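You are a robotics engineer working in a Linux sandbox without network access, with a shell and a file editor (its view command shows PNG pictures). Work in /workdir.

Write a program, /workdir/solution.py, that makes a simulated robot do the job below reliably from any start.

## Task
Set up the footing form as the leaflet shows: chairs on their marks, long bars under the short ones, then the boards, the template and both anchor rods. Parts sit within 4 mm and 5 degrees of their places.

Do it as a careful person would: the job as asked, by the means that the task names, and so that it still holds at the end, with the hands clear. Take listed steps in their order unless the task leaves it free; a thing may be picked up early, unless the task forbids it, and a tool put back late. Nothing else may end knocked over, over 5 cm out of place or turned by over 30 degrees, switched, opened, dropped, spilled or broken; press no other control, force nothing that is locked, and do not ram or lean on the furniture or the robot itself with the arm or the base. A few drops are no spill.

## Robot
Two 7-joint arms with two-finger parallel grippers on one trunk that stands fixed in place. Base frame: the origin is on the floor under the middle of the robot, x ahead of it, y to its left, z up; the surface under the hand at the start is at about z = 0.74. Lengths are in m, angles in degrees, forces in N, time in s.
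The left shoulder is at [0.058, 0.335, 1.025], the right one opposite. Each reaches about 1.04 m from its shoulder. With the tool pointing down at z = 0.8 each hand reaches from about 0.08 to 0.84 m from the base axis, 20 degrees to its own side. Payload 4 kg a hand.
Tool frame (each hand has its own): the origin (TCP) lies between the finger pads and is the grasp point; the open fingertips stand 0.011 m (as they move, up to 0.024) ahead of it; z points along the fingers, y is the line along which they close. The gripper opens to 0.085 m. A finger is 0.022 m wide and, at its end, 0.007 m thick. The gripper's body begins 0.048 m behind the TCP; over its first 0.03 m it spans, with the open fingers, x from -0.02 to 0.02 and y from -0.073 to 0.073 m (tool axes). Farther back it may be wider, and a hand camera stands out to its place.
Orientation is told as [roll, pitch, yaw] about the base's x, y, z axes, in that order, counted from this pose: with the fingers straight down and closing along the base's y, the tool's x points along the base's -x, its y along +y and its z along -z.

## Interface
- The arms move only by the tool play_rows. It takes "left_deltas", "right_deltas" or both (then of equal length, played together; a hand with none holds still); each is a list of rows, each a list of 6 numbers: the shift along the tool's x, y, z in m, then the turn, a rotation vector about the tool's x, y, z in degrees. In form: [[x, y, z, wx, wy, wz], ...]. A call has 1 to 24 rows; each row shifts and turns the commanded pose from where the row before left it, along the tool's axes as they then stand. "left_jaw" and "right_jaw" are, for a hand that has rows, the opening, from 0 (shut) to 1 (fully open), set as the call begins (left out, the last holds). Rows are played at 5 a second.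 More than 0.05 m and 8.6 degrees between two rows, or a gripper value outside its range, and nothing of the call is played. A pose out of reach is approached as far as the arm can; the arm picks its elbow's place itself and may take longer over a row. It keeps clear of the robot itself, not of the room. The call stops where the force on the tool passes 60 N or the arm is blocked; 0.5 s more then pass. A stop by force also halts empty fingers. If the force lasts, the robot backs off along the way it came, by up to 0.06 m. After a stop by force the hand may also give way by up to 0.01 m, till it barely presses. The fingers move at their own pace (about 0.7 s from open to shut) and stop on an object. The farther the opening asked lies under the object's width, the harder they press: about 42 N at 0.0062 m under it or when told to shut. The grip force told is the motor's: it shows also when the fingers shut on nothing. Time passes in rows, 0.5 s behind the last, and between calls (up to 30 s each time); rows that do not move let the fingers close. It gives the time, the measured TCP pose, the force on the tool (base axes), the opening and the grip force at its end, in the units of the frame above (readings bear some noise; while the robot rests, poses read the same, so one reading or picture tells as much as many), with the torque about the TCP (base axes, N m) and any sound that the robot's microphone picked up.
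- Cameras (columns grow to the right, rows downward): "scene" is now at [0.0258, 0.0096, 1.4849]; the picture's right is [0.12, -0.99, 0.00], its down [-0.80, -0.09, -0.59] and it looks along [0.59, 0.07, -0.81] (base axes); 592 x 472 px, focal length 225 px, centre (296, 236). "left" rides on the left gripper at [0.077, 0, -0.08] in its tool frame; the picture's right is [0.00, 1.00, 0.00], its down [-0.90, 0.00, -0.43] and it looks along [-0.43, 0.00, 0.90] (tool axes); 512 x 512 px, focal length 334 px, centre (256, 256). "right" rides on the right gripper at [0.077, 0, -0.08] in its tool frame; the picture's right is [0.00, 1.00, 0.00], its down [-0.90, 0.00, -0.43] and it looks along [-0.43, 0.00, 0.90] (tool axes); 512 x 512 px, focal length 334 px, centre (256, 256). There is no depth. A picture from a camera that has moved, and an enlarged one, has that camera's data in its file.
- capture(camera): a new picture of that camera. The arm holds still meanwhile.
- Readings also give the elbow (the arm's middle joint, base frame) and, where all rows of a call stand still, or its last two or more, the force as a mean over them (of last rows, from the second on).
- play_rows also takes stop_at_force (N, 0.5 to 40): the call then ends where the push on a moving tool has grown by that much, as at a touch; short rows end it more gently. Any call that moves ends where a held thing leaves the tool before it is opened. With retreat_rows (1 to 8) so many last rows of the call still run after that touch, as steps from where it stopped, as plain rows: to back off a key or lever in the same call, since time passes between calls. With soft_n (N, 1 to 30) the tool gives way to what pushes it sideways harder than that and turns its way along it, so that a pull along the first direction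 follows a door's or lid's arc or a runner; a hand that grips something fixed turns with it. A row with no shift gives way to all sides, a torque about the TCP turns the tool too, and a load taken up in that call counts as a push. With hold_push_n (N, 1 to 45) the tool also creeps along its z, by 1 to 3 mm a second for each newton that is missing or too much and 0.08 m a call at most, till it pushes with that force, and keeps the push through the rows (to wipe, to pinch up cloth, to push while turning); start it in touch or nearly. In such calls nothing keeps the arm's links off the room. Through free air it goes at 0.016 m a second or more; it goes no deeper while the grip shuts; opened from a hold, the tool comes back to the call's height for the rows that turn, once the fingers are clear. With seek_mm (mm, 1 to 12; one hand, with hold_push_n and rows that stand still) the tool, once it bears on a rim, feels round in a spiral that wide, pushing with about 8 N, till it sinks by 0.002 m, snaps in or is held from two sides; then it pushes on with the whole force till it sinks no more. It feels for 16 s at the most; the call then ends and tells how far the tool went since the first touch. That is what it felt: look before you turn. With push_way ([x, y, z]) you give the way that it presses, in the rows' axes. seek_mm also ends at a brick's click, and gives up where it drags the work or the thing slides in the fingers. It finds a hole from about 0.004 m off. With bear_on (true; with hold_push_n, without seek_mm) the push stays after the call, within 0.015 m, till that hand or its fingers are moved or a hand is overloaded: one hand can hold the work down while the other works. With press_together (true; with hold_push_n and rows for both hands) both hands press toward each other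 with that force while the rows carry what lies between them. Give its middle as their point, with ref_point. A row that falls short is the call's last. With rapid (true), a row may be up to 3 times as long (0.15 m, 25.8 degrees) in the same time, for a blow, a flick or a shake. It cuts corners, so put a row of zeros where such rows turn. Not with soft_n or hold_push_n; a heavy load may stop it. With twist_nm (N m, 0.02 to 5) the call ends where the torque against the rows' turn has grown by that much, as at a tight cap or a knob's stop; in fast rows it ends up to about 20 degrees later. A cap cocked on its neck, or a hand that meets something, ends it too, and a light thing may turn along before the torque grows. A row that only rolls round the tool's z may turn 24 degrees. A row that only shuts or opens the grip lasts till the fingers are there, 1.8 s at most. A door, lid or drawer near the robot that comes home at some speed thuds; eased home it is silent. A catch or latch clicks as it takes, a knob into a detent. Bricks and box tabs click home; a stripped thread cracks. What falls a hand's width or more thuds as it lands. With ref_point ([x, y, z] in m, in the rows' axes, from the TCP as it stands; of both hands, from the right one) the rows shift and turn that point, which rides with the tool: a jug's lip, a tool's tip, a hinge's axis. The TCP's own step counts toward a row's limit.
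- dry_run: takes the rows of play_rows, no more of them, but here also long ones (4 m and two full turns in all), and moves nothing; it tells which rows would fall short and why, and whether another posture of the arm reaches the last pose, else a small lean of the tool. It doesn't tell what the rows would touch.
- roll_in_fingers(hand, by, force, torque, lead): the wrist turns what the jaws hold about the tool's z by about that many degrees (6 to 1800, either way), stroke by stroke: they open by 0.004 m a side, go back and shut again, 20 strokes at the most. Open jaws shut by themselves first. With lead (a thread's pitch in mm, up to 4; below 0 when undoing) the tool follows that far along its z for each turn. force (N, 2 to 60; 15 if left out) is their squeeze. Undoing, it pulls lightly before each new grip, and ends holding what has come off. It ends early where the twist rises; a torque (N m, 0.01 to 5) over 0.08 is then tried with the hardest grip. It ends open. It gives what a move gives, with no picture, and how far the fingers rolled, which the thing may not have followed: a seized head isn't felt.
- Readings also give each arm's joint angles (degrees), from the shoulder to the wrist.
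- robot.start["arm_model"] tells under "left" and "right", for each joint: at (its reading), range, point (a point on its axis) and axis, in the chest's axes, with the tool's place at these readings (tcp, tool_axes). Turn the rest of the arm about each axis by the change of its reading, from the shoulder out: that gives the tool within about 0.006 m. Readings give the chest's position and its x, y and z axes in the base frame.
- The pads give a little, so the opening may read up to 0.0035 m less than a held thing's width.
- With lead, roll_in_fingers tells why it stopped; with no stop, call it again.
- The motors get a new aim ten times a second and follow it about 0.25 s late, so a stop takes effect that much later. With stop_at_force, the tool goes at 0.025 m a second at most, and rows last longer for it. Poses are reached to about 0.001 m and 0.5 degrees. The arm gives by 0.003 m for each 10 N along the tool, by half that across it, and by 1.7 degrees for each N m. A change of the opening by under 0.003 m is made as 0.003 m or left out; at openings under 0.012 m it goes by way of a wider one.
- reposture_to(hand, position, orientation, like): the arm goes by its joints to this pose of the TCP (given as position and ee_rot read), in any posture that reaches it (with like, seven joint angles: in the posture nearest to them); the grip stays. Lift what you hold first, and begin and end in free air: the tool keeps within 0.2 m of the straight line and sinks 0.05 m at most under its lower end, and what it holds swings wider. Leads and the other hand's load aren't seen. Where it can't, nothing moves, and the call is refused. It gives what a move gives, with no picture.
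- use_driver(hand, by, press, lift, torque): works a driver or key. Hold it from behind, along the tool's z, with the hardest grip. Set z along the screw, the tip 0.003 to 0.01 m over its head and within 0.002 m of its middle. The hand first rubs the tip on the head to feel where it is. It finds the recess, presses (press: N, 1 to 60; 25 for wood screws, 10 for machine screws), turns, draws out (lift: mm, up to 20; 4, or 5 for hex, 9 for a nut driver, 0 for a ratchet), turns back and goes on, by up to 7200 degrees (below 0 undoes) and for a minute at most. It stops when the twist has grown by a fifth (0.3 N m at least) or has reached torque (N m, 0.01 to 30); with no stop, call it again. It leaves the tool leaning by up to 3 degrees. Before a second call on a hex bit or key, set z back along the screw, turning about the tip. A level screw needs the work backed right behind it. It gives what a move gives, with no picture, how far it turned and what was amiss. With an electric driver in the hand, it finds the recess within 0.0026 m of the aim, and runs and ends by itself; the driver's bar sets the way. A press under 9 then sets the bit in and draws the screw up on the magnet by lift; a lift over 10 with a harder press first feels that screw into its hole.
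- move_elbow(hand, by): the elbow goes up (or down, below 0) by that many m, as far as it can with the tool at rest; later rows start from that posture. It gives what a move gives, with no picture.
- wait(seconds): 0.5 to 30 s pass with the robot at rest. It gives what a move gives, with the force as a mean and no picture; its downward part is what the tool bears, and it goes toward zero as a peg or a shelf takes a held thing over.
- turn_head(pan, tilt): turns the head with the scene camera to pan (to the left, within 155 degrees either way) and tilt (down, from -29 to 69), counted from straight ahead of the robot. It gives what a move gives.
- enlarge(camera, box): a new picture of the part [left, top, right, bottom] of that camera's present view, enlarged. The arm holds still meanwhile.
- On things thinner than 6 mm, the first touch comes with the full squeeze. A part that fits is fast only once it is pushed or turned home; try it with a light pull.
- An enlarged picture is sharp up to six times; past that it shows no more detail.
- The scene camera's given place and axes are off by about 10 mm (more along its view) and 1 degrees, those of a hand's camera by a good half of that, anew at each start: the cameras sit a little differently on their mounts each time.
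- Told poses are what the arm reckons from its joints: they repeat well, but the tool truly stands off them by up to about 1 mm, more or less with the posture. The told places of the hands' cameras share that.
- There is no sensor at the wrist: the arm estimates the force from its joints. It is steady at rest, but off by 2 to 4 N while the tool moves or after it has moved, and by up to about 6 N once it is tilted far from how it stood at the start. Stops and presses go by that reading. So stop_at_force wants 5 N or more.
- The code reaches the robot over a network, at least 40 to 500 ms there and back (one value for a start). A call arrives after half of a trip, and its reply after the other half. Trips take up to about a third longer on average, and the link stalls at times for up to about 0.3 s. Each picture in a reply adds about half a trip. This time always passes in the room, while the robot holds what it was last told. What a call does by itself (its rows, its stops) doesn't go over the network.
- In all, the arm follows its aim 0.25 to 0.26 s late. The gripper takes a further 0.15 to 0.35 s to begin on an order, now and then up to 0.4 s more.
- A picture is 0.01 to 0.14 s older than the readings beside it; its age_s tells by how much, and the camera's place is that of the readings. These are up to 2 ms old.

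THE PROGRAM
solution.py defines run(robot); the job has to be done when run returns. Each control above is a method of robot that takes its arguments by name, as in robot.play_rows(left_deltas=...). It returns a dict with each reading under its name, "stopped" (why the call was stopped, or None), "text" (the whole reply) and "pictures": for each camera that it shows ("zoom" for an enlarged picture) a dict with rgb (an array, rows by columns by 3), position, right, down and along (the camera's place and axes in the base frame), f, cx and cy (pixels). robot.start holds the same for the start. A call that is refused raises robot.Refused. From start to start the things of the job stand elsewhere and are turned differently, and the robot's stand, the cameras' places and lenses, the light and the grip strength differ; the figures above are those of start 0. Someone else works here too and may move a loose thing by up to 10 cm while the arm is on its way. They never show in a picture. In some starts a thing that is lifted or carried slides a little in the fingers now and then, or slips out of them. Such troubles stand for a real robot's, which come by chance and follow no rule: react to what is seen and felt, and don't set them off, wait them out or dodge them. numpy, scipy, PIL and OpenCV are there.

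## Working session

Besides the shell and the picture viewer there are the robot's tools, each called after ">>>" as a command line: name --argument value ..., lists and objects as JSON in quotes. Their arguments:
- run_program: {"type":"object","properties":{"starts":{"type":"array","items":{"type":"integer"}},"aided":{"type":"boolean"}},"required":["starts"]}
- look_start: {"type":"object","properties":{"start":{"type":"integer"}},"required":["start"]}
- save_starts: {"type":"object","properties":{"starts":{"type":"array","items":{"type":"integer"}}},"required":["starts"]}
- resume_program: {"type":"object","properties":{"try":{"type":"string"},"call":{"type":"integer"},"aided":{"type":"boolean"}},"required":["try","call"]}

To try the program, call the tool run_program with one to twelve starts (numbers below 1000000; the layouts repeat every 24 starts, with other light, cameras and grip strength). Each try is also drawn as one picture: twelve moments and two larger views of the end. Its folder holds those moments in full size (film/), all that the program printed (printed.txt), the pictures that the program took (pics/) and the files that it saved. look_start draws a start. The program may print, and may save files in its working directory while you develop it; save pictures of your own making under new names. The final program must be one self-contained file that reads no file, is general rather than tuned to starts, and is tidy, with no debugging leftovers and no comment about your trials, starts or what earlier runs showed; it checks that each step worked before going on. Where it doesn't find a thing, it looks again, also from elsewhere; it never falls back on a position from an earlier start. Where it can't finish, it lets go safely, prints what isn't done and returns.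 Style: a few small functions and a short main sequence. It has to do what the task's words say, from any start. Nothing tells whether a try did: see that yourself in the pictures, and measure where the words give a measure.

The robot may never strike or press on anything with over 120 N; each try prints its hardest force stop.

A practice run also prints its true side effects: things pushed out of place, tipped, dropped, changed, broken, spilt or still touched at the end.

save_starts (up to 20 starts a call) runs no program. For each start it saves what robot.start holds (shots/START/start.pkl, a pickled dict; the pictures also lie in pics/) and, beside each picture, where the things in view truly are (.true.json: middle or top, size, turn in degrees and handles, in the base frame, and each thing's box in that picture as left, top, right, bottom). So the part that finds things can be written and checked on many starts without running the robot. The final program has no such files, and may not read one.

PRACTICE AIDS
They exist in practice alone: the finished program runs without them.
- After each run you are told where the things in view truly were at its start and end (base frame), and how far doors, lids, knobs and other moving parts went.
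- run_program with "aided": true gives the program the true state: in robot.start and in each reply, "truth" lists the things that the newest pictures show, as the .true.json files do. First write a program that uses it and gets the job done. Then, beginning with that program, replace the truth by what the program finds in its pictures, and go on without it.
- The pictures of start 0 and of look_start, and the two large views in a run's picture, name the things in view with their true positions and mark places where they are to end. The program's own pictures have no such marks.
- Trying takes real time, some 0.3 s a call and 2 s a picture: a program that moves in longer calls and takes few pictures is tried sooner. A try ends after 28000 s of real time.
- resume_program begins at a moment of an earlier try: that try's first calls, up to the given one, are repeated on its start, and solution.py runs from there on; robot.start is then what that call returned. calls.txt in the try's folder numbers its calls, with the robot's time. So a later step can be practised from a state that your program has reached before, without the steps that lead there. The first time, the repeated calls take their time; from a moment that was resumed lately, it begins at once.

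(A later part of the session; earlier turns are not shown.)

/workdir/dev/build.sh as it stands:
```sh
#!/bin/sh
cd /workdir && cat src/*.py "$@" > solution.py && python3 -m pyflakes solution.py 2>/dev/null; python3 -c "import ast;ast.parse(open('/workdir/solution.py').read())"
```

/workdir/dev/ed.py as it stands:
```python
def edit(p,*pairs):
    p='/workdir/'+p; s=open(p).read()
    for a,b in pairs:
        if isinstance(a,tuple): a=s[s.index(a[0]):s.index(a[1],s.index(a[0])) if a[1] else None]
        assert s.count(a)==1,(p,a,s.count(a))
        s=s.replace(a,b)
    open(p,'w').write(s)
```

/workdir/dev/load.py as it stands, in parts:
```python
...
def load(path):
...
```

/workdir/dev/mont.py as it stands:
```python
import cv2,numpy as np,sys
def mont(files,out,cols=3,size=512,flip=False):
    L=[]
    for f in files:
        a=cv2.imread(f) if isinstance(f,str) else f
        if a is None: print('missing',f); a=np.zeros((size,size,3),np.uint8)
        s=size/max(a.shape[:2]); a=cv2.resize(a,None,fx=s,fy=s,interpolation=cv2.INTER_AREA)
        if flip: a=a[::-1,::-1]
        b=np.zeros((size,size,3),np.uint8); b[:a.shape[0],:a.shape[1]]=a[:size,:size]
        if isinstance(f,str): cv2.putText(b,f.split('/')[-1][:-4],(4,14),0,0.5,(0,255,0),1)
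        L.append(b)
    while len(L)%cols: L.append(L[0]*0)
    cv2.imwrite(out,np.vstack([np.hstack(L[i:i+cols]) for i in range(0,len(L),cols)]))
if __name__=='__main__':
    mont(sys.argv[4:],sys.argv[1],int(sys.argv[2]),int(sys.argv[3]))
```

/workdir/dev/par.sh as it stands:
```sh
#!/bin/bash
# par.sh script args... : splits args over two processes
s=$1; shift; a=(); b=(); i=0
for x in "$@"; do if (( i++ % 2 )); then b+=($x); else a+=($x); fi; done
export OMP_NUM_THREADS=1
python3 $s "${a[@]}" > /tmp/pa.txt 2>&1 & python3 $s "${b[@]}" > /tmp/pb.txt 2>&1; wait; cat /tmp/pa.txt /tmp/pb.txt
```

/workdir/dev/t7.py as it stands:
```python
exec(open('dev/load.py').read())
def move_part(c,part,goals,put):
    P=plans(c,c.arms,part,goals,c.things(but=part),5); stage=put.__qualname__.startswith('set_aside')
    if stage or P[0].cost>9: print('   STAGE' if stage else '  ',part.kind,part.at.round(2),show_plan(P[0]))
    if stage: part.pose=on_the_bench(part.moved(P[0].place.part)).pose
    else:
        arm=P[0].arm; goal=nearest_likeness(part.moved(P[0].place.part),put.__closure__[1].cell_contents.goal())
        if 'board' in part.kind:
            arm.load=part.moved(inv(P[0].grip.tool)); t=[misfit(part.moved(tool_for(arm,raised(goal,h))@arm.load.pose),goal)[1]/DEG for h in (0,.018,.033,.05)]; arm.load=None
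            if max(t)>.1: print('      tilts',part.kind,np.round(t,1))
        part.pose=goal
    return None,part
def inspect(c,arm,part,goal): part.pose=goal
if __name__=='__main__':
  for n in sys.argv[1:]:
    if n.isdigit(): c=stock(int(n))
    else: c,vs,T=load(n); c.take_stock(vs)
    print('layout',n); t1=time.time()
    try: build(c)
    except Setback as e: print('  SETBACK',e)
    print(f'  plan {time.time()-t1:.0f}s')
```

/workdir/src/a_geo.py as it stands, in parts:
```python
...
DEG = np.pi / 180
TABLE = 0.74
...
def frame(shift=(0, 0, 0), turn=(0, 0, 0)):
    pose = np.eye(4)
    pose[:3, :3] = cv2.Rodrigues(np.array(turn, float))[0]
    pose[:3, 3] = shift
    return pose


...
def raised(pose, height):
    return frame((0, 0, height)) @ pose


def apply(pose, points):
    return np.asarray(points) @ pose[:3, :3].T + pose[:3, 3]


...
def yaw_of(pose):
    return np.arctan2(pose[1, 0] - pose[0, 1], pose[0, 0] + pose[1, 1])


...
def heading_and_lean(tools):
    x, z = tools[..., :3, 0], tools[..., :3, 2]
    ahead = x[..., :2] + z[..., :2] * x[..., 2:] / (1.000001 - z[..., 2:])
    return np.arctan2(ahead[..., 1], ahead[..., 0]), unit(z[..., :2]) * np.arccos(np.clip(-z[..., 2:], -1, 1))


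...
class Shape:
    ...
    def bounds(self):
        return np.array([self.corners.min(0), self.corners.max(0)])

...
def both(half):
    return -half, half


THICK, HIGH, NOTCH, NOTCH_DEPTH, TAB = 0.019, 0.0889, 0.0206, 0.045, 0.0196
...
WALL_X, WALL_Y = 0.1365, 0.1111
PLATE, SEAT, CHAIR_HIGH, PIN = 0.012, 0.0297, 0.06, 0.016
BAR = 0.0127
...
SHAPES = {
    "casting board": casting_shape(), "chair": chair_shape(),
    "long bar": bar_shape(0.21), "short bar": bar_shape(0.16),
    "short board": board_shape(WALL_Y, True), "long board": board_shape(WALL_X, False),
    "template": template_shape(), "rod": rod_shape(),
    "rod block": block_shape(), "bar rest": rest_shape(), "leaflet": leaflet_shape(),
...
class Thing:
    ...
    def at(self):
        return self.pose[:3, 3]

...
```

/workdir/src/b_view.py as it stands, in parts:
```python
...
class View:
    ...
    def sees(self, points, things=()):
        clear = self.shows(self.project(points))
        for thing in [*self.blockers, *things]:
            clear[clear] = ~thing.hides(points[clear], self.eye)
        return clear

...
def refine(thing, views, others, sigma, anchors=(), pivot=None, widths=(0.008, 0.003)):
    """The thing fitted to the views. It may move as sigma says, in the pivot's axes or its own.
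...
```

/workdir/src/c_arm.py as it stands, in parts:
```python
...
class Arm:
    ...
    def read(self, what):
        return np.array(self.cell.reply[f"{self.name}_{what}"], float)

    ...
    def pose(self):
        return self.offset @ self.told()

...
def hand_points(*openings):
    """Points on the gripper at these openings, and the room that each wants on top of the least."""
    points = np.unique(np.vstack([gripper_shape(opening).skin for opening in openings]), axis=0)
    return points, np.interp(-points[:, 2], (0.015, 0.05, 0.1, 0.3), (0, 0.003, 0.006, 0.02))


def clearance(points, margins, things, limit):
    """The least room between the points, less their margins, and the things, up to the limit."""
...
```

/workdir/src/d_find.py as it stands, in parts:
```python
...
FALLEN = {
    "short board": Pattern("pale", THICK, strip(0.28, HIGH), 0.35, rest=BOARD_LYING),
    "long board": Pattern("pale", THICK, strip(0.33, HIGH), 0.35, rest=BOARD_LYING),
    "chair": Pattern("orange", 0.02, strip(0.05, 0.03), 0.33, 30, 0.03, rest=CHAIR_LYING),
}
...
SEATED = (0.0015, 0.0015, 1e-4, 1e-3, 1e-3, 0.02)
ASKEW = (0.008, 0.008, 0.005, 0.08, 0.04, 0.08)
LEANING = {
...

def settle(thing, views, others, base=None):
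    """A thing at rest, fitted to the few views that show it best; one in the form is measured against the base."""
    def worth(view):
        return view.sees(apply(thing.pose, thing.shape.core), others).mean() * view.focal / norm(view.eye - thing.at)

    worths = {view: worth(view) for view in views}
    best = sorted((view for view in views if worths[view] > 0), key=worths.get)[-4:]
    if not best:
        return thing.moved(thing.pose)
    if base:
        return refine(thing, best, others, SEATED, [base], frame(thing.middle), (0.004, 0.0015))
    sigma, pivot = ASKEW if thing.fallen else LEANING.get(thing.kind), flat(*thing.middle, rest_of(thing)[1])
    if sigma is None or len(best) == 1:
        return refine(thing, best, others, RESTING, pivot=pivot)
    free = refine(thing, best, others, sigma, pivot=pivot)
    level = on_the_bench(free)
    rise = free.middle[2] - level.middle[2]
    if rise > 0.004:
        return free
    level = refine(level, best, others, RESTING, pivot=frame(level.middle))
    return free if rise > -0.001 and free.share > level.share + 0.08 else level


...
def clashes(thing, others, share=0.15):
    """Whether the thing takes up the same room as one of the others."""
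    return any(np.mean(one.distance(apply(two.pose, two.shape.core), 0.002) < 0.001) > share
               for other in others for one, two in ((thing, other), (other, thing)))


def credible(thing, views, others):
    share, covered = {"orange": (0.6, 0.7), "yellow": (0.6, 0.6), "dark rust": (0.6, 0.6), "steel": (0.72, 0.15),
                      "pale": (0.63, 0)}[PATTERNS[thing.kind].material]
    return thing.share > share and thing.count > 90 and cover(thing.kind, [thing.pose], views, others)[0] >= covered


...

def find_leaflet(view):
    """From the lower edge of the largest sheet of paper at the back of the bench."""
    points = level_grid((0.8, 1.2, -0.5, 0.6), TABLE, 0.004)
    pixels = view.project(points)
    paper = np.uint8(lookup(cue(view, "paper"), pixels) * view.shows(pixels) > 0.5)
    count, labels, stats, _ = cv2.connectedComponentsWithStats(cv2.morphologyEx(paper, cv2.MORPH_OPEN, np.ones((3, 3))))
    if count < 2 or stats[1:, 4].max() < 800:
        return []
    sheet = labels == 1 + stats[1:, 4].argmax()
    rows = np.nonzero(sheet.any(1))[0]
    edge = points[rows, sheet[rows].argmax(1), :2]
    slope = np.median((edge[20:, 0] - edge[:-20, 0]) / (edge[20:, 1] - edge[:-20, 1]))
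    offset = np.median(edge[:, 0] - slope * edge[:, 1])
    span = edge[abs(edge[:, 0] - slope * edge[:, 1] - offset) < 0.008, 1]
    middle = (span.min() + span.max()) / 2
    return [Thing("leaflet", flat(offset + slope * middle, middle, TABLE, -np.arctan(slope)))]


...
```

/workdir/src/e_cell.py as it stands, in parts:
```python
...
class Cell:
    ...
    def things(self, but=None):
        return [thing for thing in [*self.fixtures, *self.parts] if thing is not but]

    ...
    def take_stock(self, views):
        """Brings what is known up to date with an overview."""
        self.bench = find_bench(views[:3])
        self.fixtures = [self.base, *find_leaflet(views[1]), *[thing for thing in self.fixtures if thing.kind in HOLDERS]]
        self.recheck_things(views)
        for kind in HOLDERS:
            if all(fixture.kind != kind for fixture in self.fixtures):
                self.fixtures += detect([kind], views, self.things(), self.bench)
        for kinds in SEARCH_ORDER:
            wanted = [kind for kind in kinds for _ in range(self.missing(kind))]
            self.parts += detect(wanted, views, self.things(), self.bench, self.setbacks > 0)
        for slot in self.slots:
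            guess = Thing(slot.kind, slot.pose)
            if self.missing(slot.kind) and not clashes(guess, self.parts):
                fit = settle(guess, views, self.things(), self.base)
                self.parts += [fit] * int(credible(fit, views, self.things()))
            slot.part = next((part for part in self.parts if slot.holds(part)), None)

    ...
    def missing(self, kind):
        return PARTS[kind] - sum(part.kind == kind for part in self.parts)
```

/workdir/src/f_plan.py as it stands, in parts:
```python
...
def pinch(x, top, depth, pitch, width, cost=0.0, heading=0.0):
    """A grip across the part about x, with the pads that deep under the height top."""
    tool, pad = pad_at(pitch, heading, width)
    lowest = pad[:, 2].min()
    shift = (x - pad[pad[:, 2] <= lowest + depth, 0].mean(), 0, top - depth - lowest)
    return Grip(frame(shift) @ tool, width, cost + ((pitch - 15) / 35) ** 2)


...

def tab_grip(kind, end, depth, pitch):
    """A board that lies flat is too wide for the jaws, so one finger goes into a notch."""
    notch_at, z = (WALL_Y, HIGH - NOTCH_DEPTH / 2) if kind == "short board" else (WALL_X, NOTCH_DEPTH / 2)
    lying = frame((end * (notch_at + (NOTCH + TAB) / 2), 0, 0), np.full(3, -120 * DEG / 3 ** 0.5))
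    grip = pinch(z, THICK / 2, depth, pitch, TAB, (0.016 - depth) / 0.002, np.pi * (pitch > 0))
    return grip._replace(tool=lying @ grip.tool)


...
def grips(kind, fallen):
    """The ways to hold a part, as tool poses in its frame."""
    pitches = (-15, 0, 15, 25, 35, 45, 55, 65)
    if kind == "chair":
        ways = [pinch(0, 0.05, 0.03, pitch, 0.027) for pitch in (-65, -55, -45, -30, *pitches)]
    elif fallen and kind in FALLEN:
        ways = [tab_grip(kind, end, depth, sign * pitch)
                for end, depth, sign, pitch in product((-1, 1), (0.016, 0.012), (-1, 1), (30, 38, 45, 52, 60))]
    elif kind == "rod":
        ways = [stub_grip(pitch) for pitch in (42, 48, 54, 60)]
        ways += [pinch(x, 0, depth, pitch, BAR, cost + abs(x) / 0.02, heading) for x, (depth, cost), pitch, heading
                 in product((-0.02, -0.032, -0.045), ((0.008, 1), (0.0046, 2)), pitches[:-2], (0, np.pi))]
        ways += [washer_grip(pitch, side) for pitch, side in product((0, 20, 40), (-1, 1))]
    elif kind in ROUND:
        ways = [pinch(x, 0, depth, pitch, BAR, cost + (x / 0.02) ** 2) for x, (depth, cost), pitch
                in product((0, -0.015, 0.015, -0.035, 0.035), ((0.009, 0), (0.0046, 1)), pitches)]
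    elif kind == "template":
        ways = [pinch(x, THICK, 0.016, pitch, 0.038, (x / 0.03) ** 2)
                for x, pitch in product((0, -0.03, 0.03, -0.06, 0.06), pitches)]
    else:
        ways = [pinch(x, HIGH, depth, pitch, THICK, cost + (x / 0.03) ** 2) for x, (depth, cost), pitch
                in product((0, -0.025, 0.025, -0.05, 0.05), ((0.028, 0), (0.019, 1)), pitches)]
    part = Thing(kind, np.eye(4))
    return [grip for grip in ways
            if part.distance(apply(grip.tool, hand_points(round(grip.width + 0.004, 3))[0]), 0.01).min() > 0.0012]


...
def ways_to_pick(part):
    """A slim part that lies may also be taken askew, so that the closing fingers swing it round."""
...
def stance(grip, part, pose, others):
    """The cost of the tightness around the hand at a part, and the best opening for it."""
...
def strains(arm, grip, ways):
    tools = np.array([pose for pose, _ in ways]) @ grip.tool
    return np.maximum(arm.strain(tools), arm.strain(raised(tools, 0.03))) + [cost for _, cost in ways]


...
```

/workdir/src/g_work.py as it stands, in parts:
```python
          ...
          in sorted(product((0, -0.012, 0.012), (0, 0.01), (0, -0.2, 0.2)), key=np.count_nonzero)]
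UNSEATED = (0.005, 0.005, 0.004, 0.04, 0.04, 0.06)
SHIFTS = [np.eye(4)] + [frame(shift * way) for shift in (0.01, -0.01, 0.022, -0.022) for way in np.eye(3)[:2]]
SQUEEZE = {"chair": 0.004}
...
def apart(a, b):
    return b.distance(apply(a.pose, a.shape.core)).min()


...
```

```bash
cd /workdir && cat > /tmp/e3.py <<'EOF'
exec(open('dev/ed.py').read())
edit('src/e_cell.py',
(('''            guess = Thing(slot.kind, slot.pose)
''','''            slot.part = next((part'''),'''            if self.missing(slot.kind) and not clashes(Thing(slot.kind, slot.pose), self.parts, 0.4):
                self.parts += detect_in_form(slot.kind, slot.pose, views, self.things(), self.base)
'''))
edit('src/d_find.py',
('''def settle(thing, views, others, base=None):
    """A thing at rest, fitted to the few views that show it best; one in the form is measured against the base."""
    def worth(view):
        return view.sees(apply(thing.pose, thing.shape.core), others).mean() * view.focal / norm(view.eye - thing.at)

    worths = {view: worth(view) for view in views}
    best = sorted((view for view in views if worths[view] > 0), key=worths.get)[-4:]
    if not best:
''','''def best_views(thing, views, others):
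    core = apply(thing.pose, thing.shape.core)
    worths = {view: view.sees(core, others).mean() * view.focal / norm(view.eye - thing.at) for view in views}
    return sorted((view for view in views if worths[view] > 0), key=worths.get)[-4:]


def settle(thing, views, others, base=None):
    """A thing at rest, fitted to the few views that show it best; one in the form is measured against the base."""
    best = best_views(thing, views, others)
    if not best:
'''),
('''def find_leaflet(view):''','''def detect_in_form(kind, pose, views, others, base):
    """The part that sits in that pose or is caught over it at one end or both, in a list that is empty without it."""
    length = np.ptp(SHAPES[kind].bounds[:, 0])
    caught = [raised(pose, height * (1 - abs(end) / 2)) @ frame(turn=(0, end * height / (0.8 * length), 0))
              for height, end in product((0.015, NOTCH_DEPTH), (-1, 0, 1)) if height < length / 5]
    views = best_views(Thing(kind, pose), views, others)
    fits = [refine(guess, views, others, UNSEATED, [base], frame(guess.middle), (0.008, 0.004, 0.0015))
            for guess in (Thing(kind, start) for start in [pose, *caught]) if views]
    return sorted((fit for fit in fits if credible(fit, views, others)), key=lambda fit: -fit.share)[:1]


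def find_leaflet(view):'''),
('ASKEW = (','UNSEATED = (0.005, 0.005, 0.004, 0.04, 0.04, 0.06)\nASKEW = ('))
edit('src/g_work.py',('UNSEATED = (0.005, 0.005, 0.004, 0.04, 0.04, 0.06)\n',''))
EOF
python3 /tmp/e3.py && dev/build.sh && dev/par.sh dev/t21.py  runs/015_start82/data3.pkl runs/015_start82/data10.pkl && dev/par.sh dev/stock.py $(cat dev/surveys.txt)
```

```text
runs/015_start82/data3.pkl 24s missing []
   new short board [ 0.1 -0.3 -0.2] dy-1.2 s0.91/1119 up [-0.02  1.   -0.07]
   new short board [-0.5 -0.3  0.4] dy-0.2 s0.72/830 up [-0. -0.  1.]
   new long board [-0.2 19.  -4. ] dy-0.4 s0.79/1134 up [-0.16 -0.    0.99]
runs/015_start82/data10.pkl 24s missing []
   new short board [ 0.2  0.1 -0.3] dy-0.6 s0.93/1035 up [-0.02  1.   -0.07]
   new long board [-0.2  0.3 -1. ] dy-0.3 s0.94/1100 up [-0.1  -0.01  0.99]
runs/012_start24 30s min share 0.73 [ 0.428  1.06  -0.596  0.8  ]
runs/013_start50 29s min share 0.75 [ 0.428  1.06  -0.744  0.648]
runs/013_start52 28s min share 0.82 [ 0.428  1.06  -0.696  0.7  ]
runs/011_start30 28s min share 0.75 [ 0.428  1.06  -0.596  0.796]
runs/013_start56 25s min share 0.84 [ 0.432  1.06  -0.596  0.796]
runs/013_start58 31s min share 0.89 [ 0.48   1.06  -0.696  0.696]
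runs/013_start60 27s min share 0.71 [ 0.432  1.06  -0.596  0.8  ]
runs/009_start38 30s min share 0.75 [ 0.48   1.06  -0.748  0.648]
runs/014_start64 24s min share 0.81 [ 0.432  1.06  -0.644  0.748]
runs/014_start66 20s min share 0.76 [ 0.432  1.06  -0.748  0.648]
runs/014_start68 29s min share 0.80 [ 0.428  1.06  -0.696  0.696]
runs/014_start70 26s min share 0.79 [ 0.432  1.06  -0.648  0.748]
runs/012_start25 28s min share 0.80 [ 0.428  1.06  -0.648  0.748]
runs/013_start51 28s min share 0.81 [ 0.428  1.06  -0.744  0.648]
runs/013_start53 28s min share 0.82 [ 0.432  1.06  -0.696  0.696]
runs/013_start55 31s min share 0.78 [ 0.428  1.06  -0.596  0.8  ]
runs/013_start57 27s min share 0.75 [ 0.432  1.06  -0.796  0.596]
runs/013_start59 28s min share 0.81 [ 0.428  1.06  -0.596  0.796]
runs/014_start61 27s min share 0.72 [ 0.432  1.06  -0.648  0.748]
runs/014_start63 24s min share 0.74 [ 0.428  1.06  -0.596  0.796]
runs/014_start65 25s min share 0.84 [ 0.428  1.06  -0.596  0.796]
runs/014_start67 22s min share 0.81 [ 0.432  1.06  -0.596  0.8  ]
runs/014_start69 24s min share 0.79 [ 0.432  1.06  -0.644  0.748]
runs/014_start71 25s min share 0.79 [ 0.428  1.06  -0.648  0.748]
```

```bash
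cd /workdir && dev/par.sh dev/t7.py $(seq 0 23) runs/015_start86/data1.pkl runs/015_start82/data3.pkl 2>&1 | cut -c1-170
```

```text
Still running in the background as job /tmp/bash_jobs.1000/4e2155282200 (pid 1595).
```

```bash
cat /tmp/pa.txt /tmp/pb.txt | cut -c1-170; ps aux | grep t7 | head
```

```text
agent     1597  0.0  0.1   5392  4208 ?        S    01:42   0:00 /bin/bash dev/par.sh dev/t7.py 0 1 2 3 4 5 6 7 8 9 10 11 12 13 14 15 16 17 18 19 20 21 22 23 runs/015_start86/data1.pkl runs/015_start82/data3.pkl
agent     1620  0.0  0.0   4320  2656 ?        S    01:52   0:00 grep t7
```

```bash
cat /tmp/pa.txt /tmp/pb.txt | cut -c1-170
```

```text
layout 0
   STAGE rod [0.83 0.03 0.76] r 12.8 g[-17.  22.] [c9.0 lean34 tw87 L0.691 o21] [c0.7 lean18 tw-21 L0.435 o31]
  plan 35s
layout 2
   STAGE rod [ 0.89 -0.37  0.76] r 24.5 g[ 2. 34.] [c8.0 lean31 tw-25 L0.658 o21] [c8.4 lean21 tw51 L0.625 o21]
   STAGE rod [ 0.83 -0.56  0.76] r 5.6 g[-24.  18.] [c0.1 lean22 tw-13 L0.669 o31] [c3.5 lean22 tw107 L0.622 o31]
      tilts short board [0.  0.  0.  0.5]
  plan 68s
layout 4
   STAGE rod [ 0.85 -0.36  0.76] r 4.3 g[-25.  18.] [c0.6 lean28 tw32 L0.688 o31] [c0.8 lean28 tw-38 L0.590 o31]
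   STAGE rod [ 0.84 -0.45  0.76] r 8.2 g[-24.  18.] [c3.9 lean24 tw90 L0.722 o31] [c1.5 lean22 tw52 L0.615 o31]
  plan 66s
layout 6
   STAGE rod [ 0.82 -0.19  0.76] r 23.3 g[ 2. 34.] [c7.3 lean21 tw-11 L0.651 o21] [c8.0 lean21 tw41 L0.446 o21]
  plan 63s
layout 8
   STAGE rod [ 0.85 -0.27  0.76] r 6.5 g[-24.  18.] [c1.2 lean24 tw28 L0.686 o31] [c3.4 lean22 tw119 L0.506 o31]
   STAGE rod [ 0.62 -0.43  0.76] r 5.1 g[-20.  16.] [c0.0 lean7 tw-30 L0.518 o31] [c2.9 lean7 tw103 L0.538 o31]
  plan 73s
layout 10
   short bar [ 0.87 -0.45  0.75] r 14.2 g[-6. 22.] [c12.9 lean35 tw61 L0.712 o49] [c0.0 lean35 tw-42 L0.599 o31]
   STAGE rod [ 0.79 -0.42  0.76] r 6.8 g[-20.  16.] [c0.7 lean12 tw-15 L0.662 o31] [c3.9 lean7 tw-101 L0.672 o31]
   STAGE rod [ 0.88 -0.15  0.76] r 9.9 g[-14.  22.] [c5.3 lean33 tw86 L0.716 o31] [c1.2 lean28 tw26 L0.641 o31]
   long board [0.71 0.32 0.74] l 22.9 g[-34.  95.] [c4.9 lean45 tw2 L0.399 o27] [c15.6 lean45 tw-83 L0.728 o37]
      tilts long board [1.5 1.5 2.  2.5]
  plan 74s
layout 12
   STAGE rod [ 0.59 -0.4   0.76] r 4.0 g[-20.  16.] [c0.0 lean7 tw-13 L0.473 o31] [c1.8 lean7 tw106 L0.462 o31]
  plan 47s
layout 14
   STAGE rod [ 0.9  -0.33  0.76] r 24.9 g[ 2. 28.] [c8.3 lean31 tw-40 L0.676 o21] [c8.6 lean41 tw53 L0.618 o21]
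   short board [0.73 0.17 0.74] r 24.6 g[-31.  86.] [c0.3 lean45 tw-49 L0.654 o31] [c22.8 lean45 tw88 L0.730 o37]
      tilts short board [7.5 7.5 7.5 8. ]
  plan 54s
layout 16
   STAGE rod [ 0.86 -0.45  0.76] r 4.9 g[-24.  18.] [c0.0 lean22 tw16 L0.663 o31] [c2.8 lean22 tw119 L0.503 o31]
  plan 44s
layout 18
   STAGE rod [ 0.66 -0.53  0.76] r 7.0 g[-41.  18.] [c0.0 lean8 tw28 L0.636 o31] [c3.0 lean8 tw96 L0.560 o31]
   long board [0.67 0.29 0.74] l 23.7 g[-58.  96.] [c8.0 lean35 tw6 L0.380 o27] [c11.6 lean35 tw-83 L0.727 o37]
      tilts long board [0.  0.5 1.  1.5]
  plan 34s
layout 20
   STAGE rod [ 0.93 -0.25  0.76] r 11.5 g[-51.  22.] [c2.7 lean43 tw-75 L0.708 o25] [c4.3 lean42 tw119 L0.611 o31]
  plan 39s
layout 22
   STAGE rod [ 0.78 -0.31  0.76] r 25.7 g[ 2. 34.] [c8.8 lean12 tw-2 L0.667 o11] [c8.8 lean21 tw-34 L0.663 o21]
   short board [0.61 0.27 0.74] l 14.6 g[-33.  96.] [c1.1 lean35 tw5 L0.348 o37] [c11.5 lean35 tw-85 L0.726 o37]
      tilts short board [1.  1.5 2.  2.5]
  plan 44s
layout runs/015_start86/data1.pkl
  SETBACK there is no way to move the chair
  plan 15s
layout 1
   STAGE rod [ 0.86 -0.36  0.76] r 6.7 g[-24.  18.] [c0.2 lean22 tw34 L0.676 o31] [c4.5 lean22 tw-115 L0.690 o31]
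  plan 51s
layout 3
   short bar [ 0.92 -0.52  0.75] r 20.3 g[-9. 20.] [c18.5 lean45 tw43 L0.708 o65] [c0.1 lean45 tw-41 L0.497 o31]
  plan 15s
layout 5
   STAGE rod [ 0.58 -0.43  0.76] r 4.9 g[-20.  16.] [c1.9 lean7 tw-117 L0.502 o31] [c0.8 lean7 tw22 L0.653 o31]
  plan 33s
layout 7
   STAGE rod [ 0.68 -0.41  0.76] r 14.8 g[-44.  22.] [c9.7 lean12 tw125 L0.666 o21] [c0.9 lean8 tw-25 L0.460 o31]
   STAGE rod [ 0.62 -0.41  0.76] r 5.0 g[-20.  16.] [c0.0 lean7 tw32 L0.516 o31] [c2.8 lean7 tw103 L0.540 o31]
  plan 79s
layout 9
   STAGE rod [ 0.84 -0.2   0.76] r 7.8 g[-19.  22.] [c4.2 lean21 tw100 L0.682 o31] [c0.6 lean8 tw-6 L0.669 o31]
   STAGE rod [ 0.52 -0.62  0.76] r 5.4 g[-20.  16.] [c0.0 lean7 tw-45 L0.494 o31] [c3.2 lean7 tw-113 L0.589 o31]
  plan 69s
layout 11
      tilts long board [0.  0.  0.  0.5]
  plan 25s
layout 13
   STAGE rod [0.83 0.04 0.76] l 8.9 g[-17.  22.] [c4.9 lean26 tw-83 L0.710 o31] [c0.8 lean18 tw40 L0.507 o31]
   STAGE rod [ 0.52 -0.38  0.75] r 2.9 g[-16.  18.] [c0.1 lean14 tw62 L0.435 o31] [c0.7 lean8 tw-33 L0.461 o31]
  plan 59s
layout 15
   STAGE rod [ 0.84 -0.21  0.76] r 6.4 g[-24.  18.] [c1.9 lean22 tw-50 L0.691 o25] [c2.6 lean22 tw115 L0.489 o31]
   STAGE rod [ 0.83 -0.25  0.76] r 5.7 g[-24.  18.] [c0.0 lean22 tw-6 L0.636 o31] [c3.7 lean22 tw130 L0.640 o31]
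  plan 76s
layout 17
   STAGE rod [ 0.78 -0.28  0.76] r 17.0 g[-54.  20.] [c8.5 lean53 tw-1 L0.429 o21] [c3.6 lean52 tw130 L0.576 o31]
   STAGE rod [ 0.83 -0.22  0.76] r 23.5 g[ 2. 34.] [c7.4 lean21 tw-2 L0.661 o21] [c8.1 lean21 tw39 L0.485 o21]
  plan 83s
layout 19
   STAGE rod [ 0.84 -0.15  0.76] r 4.3 g[-25.  18.] [c0.4 lean28 tw-4 L0.682 o31] [c1.0 lean28 tw-68 L0.389 o31]
      tilts long board [0.  0.  0.5 1. ]
  plan 46s
layout 21
   STAGE rod [ 0.81 -0.2   0.76] r 23.5 g[ 2. 34.] [c7.3 lean21 tw-14 L0.648 o21] [c8.2 lean21 tw50 L0.393 o21]
   STAGE rod [ 0.6  -0.47  0.76] r 5.6 g[-20.  16.] [c0.1 lean7 tw-56 L0.522 o31] [c3.3 lean7 tw-108 L0.662 o31]
  plan 62s
layout 23
   STAGE rod [ 0.84 -0.16  0.76] r 11.7 g[-33.  22.] [c5.3 lean24 tw-42 L0.714 o21] [c2.8 lean22 tw120 L0.511 o31]
   STAGE rod [ 0.82 -0.22  0.76] r 24.2 g[ 2. 34.] [c7.3 lean21 tw-10 L0.643 o21] [c8.8 lean21 tw35 L0.638 o21]
  plan 75s
layout runs/015_start82/data3.pkl
   STAGE long board [ 0.79 -0.    0.78] l 4.2 g[-6. 86.] [c3.3 lean54 tw-84 L0.726 o37] [c0.2 lean45 tw-28 L0.518 o37]
   STAGE long board [0.71 0.32 0.74] l 0.2 g[-3. 87.] [c0.0 lean15 tw2 L0.575 o37] [c0.2 lean15 tw-30 L0.653 o37]
   STAGE short board [0.69 0.19 0.76] l 6.0 g[131.  74.] [c3.7 lean34 tw-119 L0.579 o32] [c2.1 lean60 tw-78 L0.450 o32]
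      tilts long board [0.  0.  0.  0.5]
  plan 20s
```

```bash
cd /workdir && cat > /tmp/t.py <<'EOF'
exec(open('dev/load.py').read())
c,vs,T=load('runs/015_start86/data1.pkl'); c.take_stock(vs)
p=[t for t in c.parts if t.fallen][0]; print(p.pose.round(2)); o=c.things(but=p)
print([(t.kind,round(apart(p,t),3)) for t in o if apart(p,t)<0.1])
picks=ways_to_pick(p); arm=c.arms[0]
for g in grips('chair',True):
    cs=strains(arm,g,picks); i=np.argsort(cs)[:3]
    print(np.round(g.tool[:3,2],2),np.round(g.tool[:3,3],3),cs[i].round(1),[stance(g,p,picks[j][0],o) for j in i], [round((apply(picks[j][0]@g.tool,hand_points(0.027,0.035)[0])[:,2]).min()-TABLE,4) for j in i])
EOF
python3 /tmp/t.py
```

```text
[[ 0.11  0.64 -0.76  1.01]
 [ 0.07 -0.77 -0.64 -0.44]
 [-0.99  0.02 -0.13  0.76]
 [ 0.    0.    0.    1.  ]]
[]
[-0.91  0.   -0.42] [0.005 0.    0.04 ] [ 1.3 11.8 16. ] [(inf, 0), (inf, 0), (inf, 0)] [np.float64(-0.0669), np.float64(-0.0669), np.float64(-0.0669)]
[-0.82  0.   -0.57] [0.005 0.    0.043] [ 0.9 12.5 13.1] [(inf, 0), (inf, 0), (inf, 0)] [np.float64(-0.0693), np.float64(-0.0693), np.float64(-0.0693)]
[-0.71  0.   -0.71] [0.005 0.    0.045] [ 1.1 12.  14.1] [(inf, 0), (inf, 0), (inf, 0)] [np.float64(-0.0744), np.float64(-0.0744), np.float64(-0.0744)]
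[-0.5   0.   -0.87] [0.004 0.    0.046] [ 3.2 12.2 13. ] [(inf, 0), (inf, 0), (inf, 0)] [np.float64(-0.0795), np.float64(-0.0795), np.float64(-0.0013)]
[-0.26  0.   -0.97] [0.002 0.    0.046] [13.6 14.2 14.4] [(inf, 0), (inf, 0), (inf, 0)] [np.float64(-0.0144), np.float64(-0.0144), np.float64(-0.0811)]
[ 0.  0. -1.] [0.    0.    0.044] [15.7 15.9 17.6] [(inf, 0), (inf, 0), (inf, 0)] [np.float64(-0.0808), np.float64(-0.0808), np.float64(-0.0808)]
[ 0.26  0.   -0.97] [-0.002  0.     0.046] [12.8 15.2 16.7] [(inf, 0), (inf, 0), (inf, 0)] [np.float64(-0.0811), np.float64(-0.0811), np.float64(-0.0795)]
[ 0.42  0.   -0.91] [-0.004  0.     0.046] [ 2.6 12.1 15.8] [(inf, 0), (inf, 0), (inf, 0)] [np.float64(-0.0804), np.float64(-0.0804), np.float64(-0.0804)]
[ 0.57  0.   -0.82] [-0.004  0.     0.046] [ 1.3 12.4 16.5] [(inf, 0), (inf, 0), (inf, 0)] [np.float64(-0.0782), np.float64(-0.0782), np.float64(-0.0418)]
[ 0.71  0.   -0.71] [-0.005  0.     0.045] [ 1.2 12.8 13.5] [(inf, 0), (inf, 0), (inf, 0)] [np.float64(-0.0744), np.float64(-0.0744), np.float64(-0.0744)]
[ 0.82  0.   -0.57] [-0.005  0.     0.043] [ 1.9 12.1 15.8] [(inf, 0), (inf, 0), (inf, 0)] [np.float64(-0.0693), np.float64(-0.0693), np.float64(-0.0693)]
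[ 0.91  0.   -0.42] [-0.005  0.     0.04 ] [ 3.5 12.4 15.3] [(inf, 0), (inf, 0), (inf, 0)] [np.float64(-0.0669), np.float64(-0.0669), np.float64(-0.0669)]
```

```bash
cd /workdir && cat > /tmp/t.py <<'EOF'
exec(open('dev/load.py').read())
c,vs,T=load('runs/015_start86/data1.pkl'); c.take_stock(vs)
p=[t for t in c.parts if t.fallen][0]; o=c.things(but=p)
picks=ways_to_pick(p); arm=c.arms[0]
for g in grips('chair',True):
    cs=strains(arm,g,picks)
    for j in np.nonzero(cs<np.inf)[0]:
        tool=picks[j][0]@g.tool
        if abs(tool[2,1])>0.3: continue
        pts,m=hand_points(0.027,0.063)
        print(np.round(g.tool[:3,2],2),picks[j][1],cs[j].round(1),'lean',(norm(heading_and_lean(tool)[1])/DEG).round(),stance(g,p,picks[j][0],o),round((apply(tool,pts)[:,2]-m).min()-TABLE,4),[round(clearance(apply(tool,hand_points(op)[0]),hand_points(op)[1],[p],0.01),4) for op in (0.063,0.079,0.085)])
EOF
python3 /tmp/t.py
```

```text
[-0.82  0.   -0.57] 20.0 22.7 lean 43.0 (inf, 0) -0.0054 [np.float64(-0.0017), np.float64(0.0027), np.float64(0.0061)]
[-0.82  0.   -0.57] 17.0 19.0 lean 43.0 (inf, 0) -0.0054 [np.float64(-0.0011), np.float64(0.0053), np.float64(0.0087)]
[-0.82  0.   -0.57] 14.0 16.9 lean 43.0 (inf, 0) -0.0054 [np.float64(0.0043), 0.01, 0.01]
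[-0.71  0.   -0.71] 20.0 20.7 lean 53.0 (inf, 0) -0.0042 [np.float64(-0.0017), np.float64(0.0031), np.float64(0.0064)]
[-0.71  0.   -0.71] 17.0 18.2 lean 53.0 (inf, 0) -0.0042 [np.float64(-0.0003), np.float64(0.0065), np.float64(0.01)]
[-0.71  0.   -0.71] 14.0 14.9 lean 53.0 (inf, 0) -0.0042 [np.float64(0.0043), 0.01, 0.01]
[-0.5   0.   -0.87] 20.0 20.0 lean 68.0 (inf, 0) -0.0013 [np.float64(-0.0017), np.float64(0.0034), np.float64(0.0069)]
[-0.5   0.   -0.87] 17.0 17.0 lean 68.0 (inf, 0) -0.0013 [np.float64(0.0001), np.float64(0.0076), 0.01]
[-0.5   0.   -0.87] 14.0 14.1 lean 68.0 (inf, 0) -0.0013 [np.float64(0.0041), 0.01, 0.01]
[-0.5   0.   -0.87] 11.0 13.0 lean 68.0 (inf, 0) -0.0013 [0.01, 0.01, 0.01]
[-0.26  0.   -0.97] 20.0 20.0 lean 83.0 (inf, 0) -0.0213 [np.float64(-0.0017), np.float64(0.0031), np.float64(0.0069)]
[-0.26  0.   -0.97] 17.0 17.0 lean 83.0 (inf, 0) -0.0213 [np.float64(0.0004), np.float64(0.0077), 0.01]
[-0.26  0.   -0.97] 14.0 14.2 lean 83.0 (inf, 0) -0.0213 [np.float64(0.0041), 0.01, 0.01]
[-0.26  0.   -0.97] 11.0 13.6 lean 83.0 (inf, 0) -0.0213 [0.01, 0.01, 0.01]
[ 0.  0. -1.] 20.0 21.1 lean 98.0 (inf, 0) -0.1008 [np.float64(-0.0017), np.float64(0.002), np.float64(0.0048)]
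[ 0.  0. -1.] 17.0 17.7 lean 98.0 (inf, 0) -0.1008 [np.float64(0.0002), np.float64(0.0074), 0.01]
[ 0.  0. -1.] 14.0 15.7 lean 98.0 (inf, 0) -0.1008 [np.float64(0.0041), 0.01, 0.01]
[ 0.26  0.   -0.97] 11.0 16.7 lean 83.0 (inf, 0) -0.084 [0.01, 0.01, 0.01]
[ 0.42  0.   -0.91] 11.0 16.1 lean 73.0 (inf, 0) -0.0662 [0.01, 0.01, 0.01]
[ 0.57  0.   -0.82] 11.0 16.5 lean 63.0 (inf, 0) -0.0463 [0.01, 0.01, 0.01]
```

```bash
cd /workdir && cat > /tmp/e4.py <<'EOF'
exec(open('dev/ed.py').read())
edit('src/f_plan.py',
(('def tab_grip(','    elif kind == "rod":'),'''def side_grips(kind):
    """For a part that has fallen over. A flat board is too wide for the jaws, so one finger goes into a notch."""
    past_notch = (NOTCH + TAB) / 2
    xs, z, top, width, depths = {
        "chair": ([0], 0.035, POSTS / 2, POSTS, (0.024, 0.018)),
        "short board": (both(WALL_Y + past_notch), HIGH - NOTCH_DEPTH / 2, THICK / 2, TAB, (0.016, 0.012)),
        "long board": (both(WALL_X + past_notch), NOTCH_DEPTH / 2, THICK / 2, TAB, (0.016, 0.012)),
    }[kind]
    ways = [pinch(z, top, depth, pitch, width, (depths[0] - depth) / 0.002, heading) for depth, pitch, heading
            in product(depths, (-60, -52, -45, -35, 0, 20, 35, 45, 52, 60), (0, np.pi))]
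    onto_side = np.full(3, -120 * DEG / 3 ** 0.5)
    return [grip._replace(tool=frame((x, 0, 0), onto_side) @ grip.tool) for grip, x in product(ways, xs)]


@lru_cache(None)
def grips(kind, fallen):
    """The ways to hold a part, as tool poses in its frame."""
    pitches = (-15, 0, 15, 25, 35, 45, 55, 65)
    if fallen and kind in FALLEN:
        ways = side_grips(kind)
    elif kind == "chair":
        ways = [pinch(0, 0.05, 0.03, pitch, POSTS) for pitch in (-45, -30, *pitches)]
'''))
edit('src/a_geo.py',('PLATE, SEAT, CHAIR_HIGH, PIN = 0.012, 0.0297, 0.06, 0.016','PLATE, SEAT, CHAIR_HIGH, POSTS, PIN = 0.012, 0.0297, 0.06, 0.027, 0.016'))
EOF
python3 /tmp/e4.py; dev/par.sh dev/t7.py runs/015_start86/data1.pkl runs/015_start82/data3.pkl 2>&1 | cut -c1-170
```

```text
layout runs/015_start86/data1.pkl
   STAGE chair [ 1.01 -0.44  0.76] r 16.1 g[ 0. 42.] [c13.5 lean60 tw45 L0.723 o63] [c1.5 lean38 tw-104 L0.677 o45]
   STAGE rod [ 0.9  -0.33  0.76] r 25.1 g[ 2. 28.] [c8.4 lean31 tw-40 L0.681 o21] [c8.7 lean41 tw53 L0.624 o21]
   short board [0.73 0.17 0.74] r 27.6 g[-31.  86.] [c0.4 lean45 tw-49 L0.658 o31] [c25.8 lean46 tw89 L0.730 o37]
      tilts short board [9. 9. 9. 9.]
  plan 42s
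layout runs/015_start82/data3.pkl
   STAGE long board [ 0.79 -0.    0.78] l 4.2 g[-6. 86.] [c3.3 lean54 tw-84 L0.726 o37] [c0.2 lean45 tw-28 L0.518 o37]
   STAGE long board [0.71 0.32 0.74] l 0.2 g[-3. 87.] [c0.0 lean15 tw2 L0.575 o37] [c0.2 lean15 tw-30 L0.653 o37]
   STAGE short board [0.69 0.19 0.76] l 6.1 g[131.  74.] [c3.9 lean39 tw-121 L0.590 o32] [c1.9 lean55 tw-56 L0.618 o32]
      tilts long board [0.  0.  0.  0.5]
  plan 20s
```

```bash
cd /workdir && cat > /tmp/t.py <<'EOF'
exec(open('dev/load.py').read())
for p in ('runs/009_start38','runs/015_start86/data0.pkl','runs/013_start58','runs/015_start82/data0.pkl','runs/014_start70','runs/015_start94/data0.pkl','runs/013_start51','runs/015_start75/data0.pkl'):
    c,vs,T=load(p); t=[x for x in T if x['name']=='casting board']
    print(p,c.base.at.round(4),round(yaw_of(c.base.pose)/DEG,2),t[0]['centre'] if t else None,[a.shoulder.round(4) for a in c.arms],c.robot.start['chest position'])
EOF
python3 /tmp/t.py
```

```text
runs/009_start38 [ 0.6948 -0.0232  0.753 ] -0.51 [0.695, -0.023, 0.753] [array([ 0.0628, -0.3347,  1.0249]), array([0.0601, 0.3353, 1.0249])] [0.0001, -0.0001, 1.0249]
runs/015_start86/data0.pkl [ 0.6951 -0.0231  0.752 ] -0.15 [0.695, -0.023, 0.753] [array([ 0.0563, -0.3338,  1.0249]), array([0.0605, 0.3355, 1.0249])] [0.0, 0.0001, 1.0249]
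runs/013_start58 [ 0.6825 -0.0037  0.752 ] 90.78 [0.682, -0.003, 0.753] [array([ 0.0572, -0.3345,  1.025 ]), array([0.0587, 0.3353, 1.025 ])] [0.0, 0.0001, 1.025]
runs/015_start82/data0.pkl [ 0.6819 -0.0027  0.752 ] 90.75 [0.682, -0.003, 0.753] [array([ 0.0565, -0.334 ,  1.0248]), array([0.0596, 0.3353, 1.0248])] [0.0001, 0.0, 1.0248]
runs/014_start70 [0.6491 0.046  0.752 ] -1.01 [0.648, 0.046, 0.753] [array([ 0.0578, -0.3349,  1.0249]), array([0.0602, 0.3354, 1.0249])] [-0.0001, 0.0, 1.0249]
runs/015_start94/data0.pkl [0.6481 0.0454 0.752 ] 0.05 [0.648, 0.046, 0.753] [array([ 0.0588, -0.3352,  1.0249]), array([0.0597, 0.3354, 1.0249])] [0.0001, 0.0, 1.0249]
runs/013_start51 [ 0.6412 -0.0435  0.752 ] 93.66 [0.641, -0.043, 0.753] [array([ 0.056 , -0.3335,  1.0247]), array([0.0615, 0.3353, 1.0247])] [-0.0, 0.0001, 1.0247]
runs/015_start75/data0.pkl [ 0.6412 -0.0435  0.752 ] 93.11 [0.641, -0.043, 0.753] [array([ 0.056 , -0.3338,  1.0248]), array([0.0603, 0.3352, 1.0248])] [-0.0001, -0.0002, 1.0248]
```

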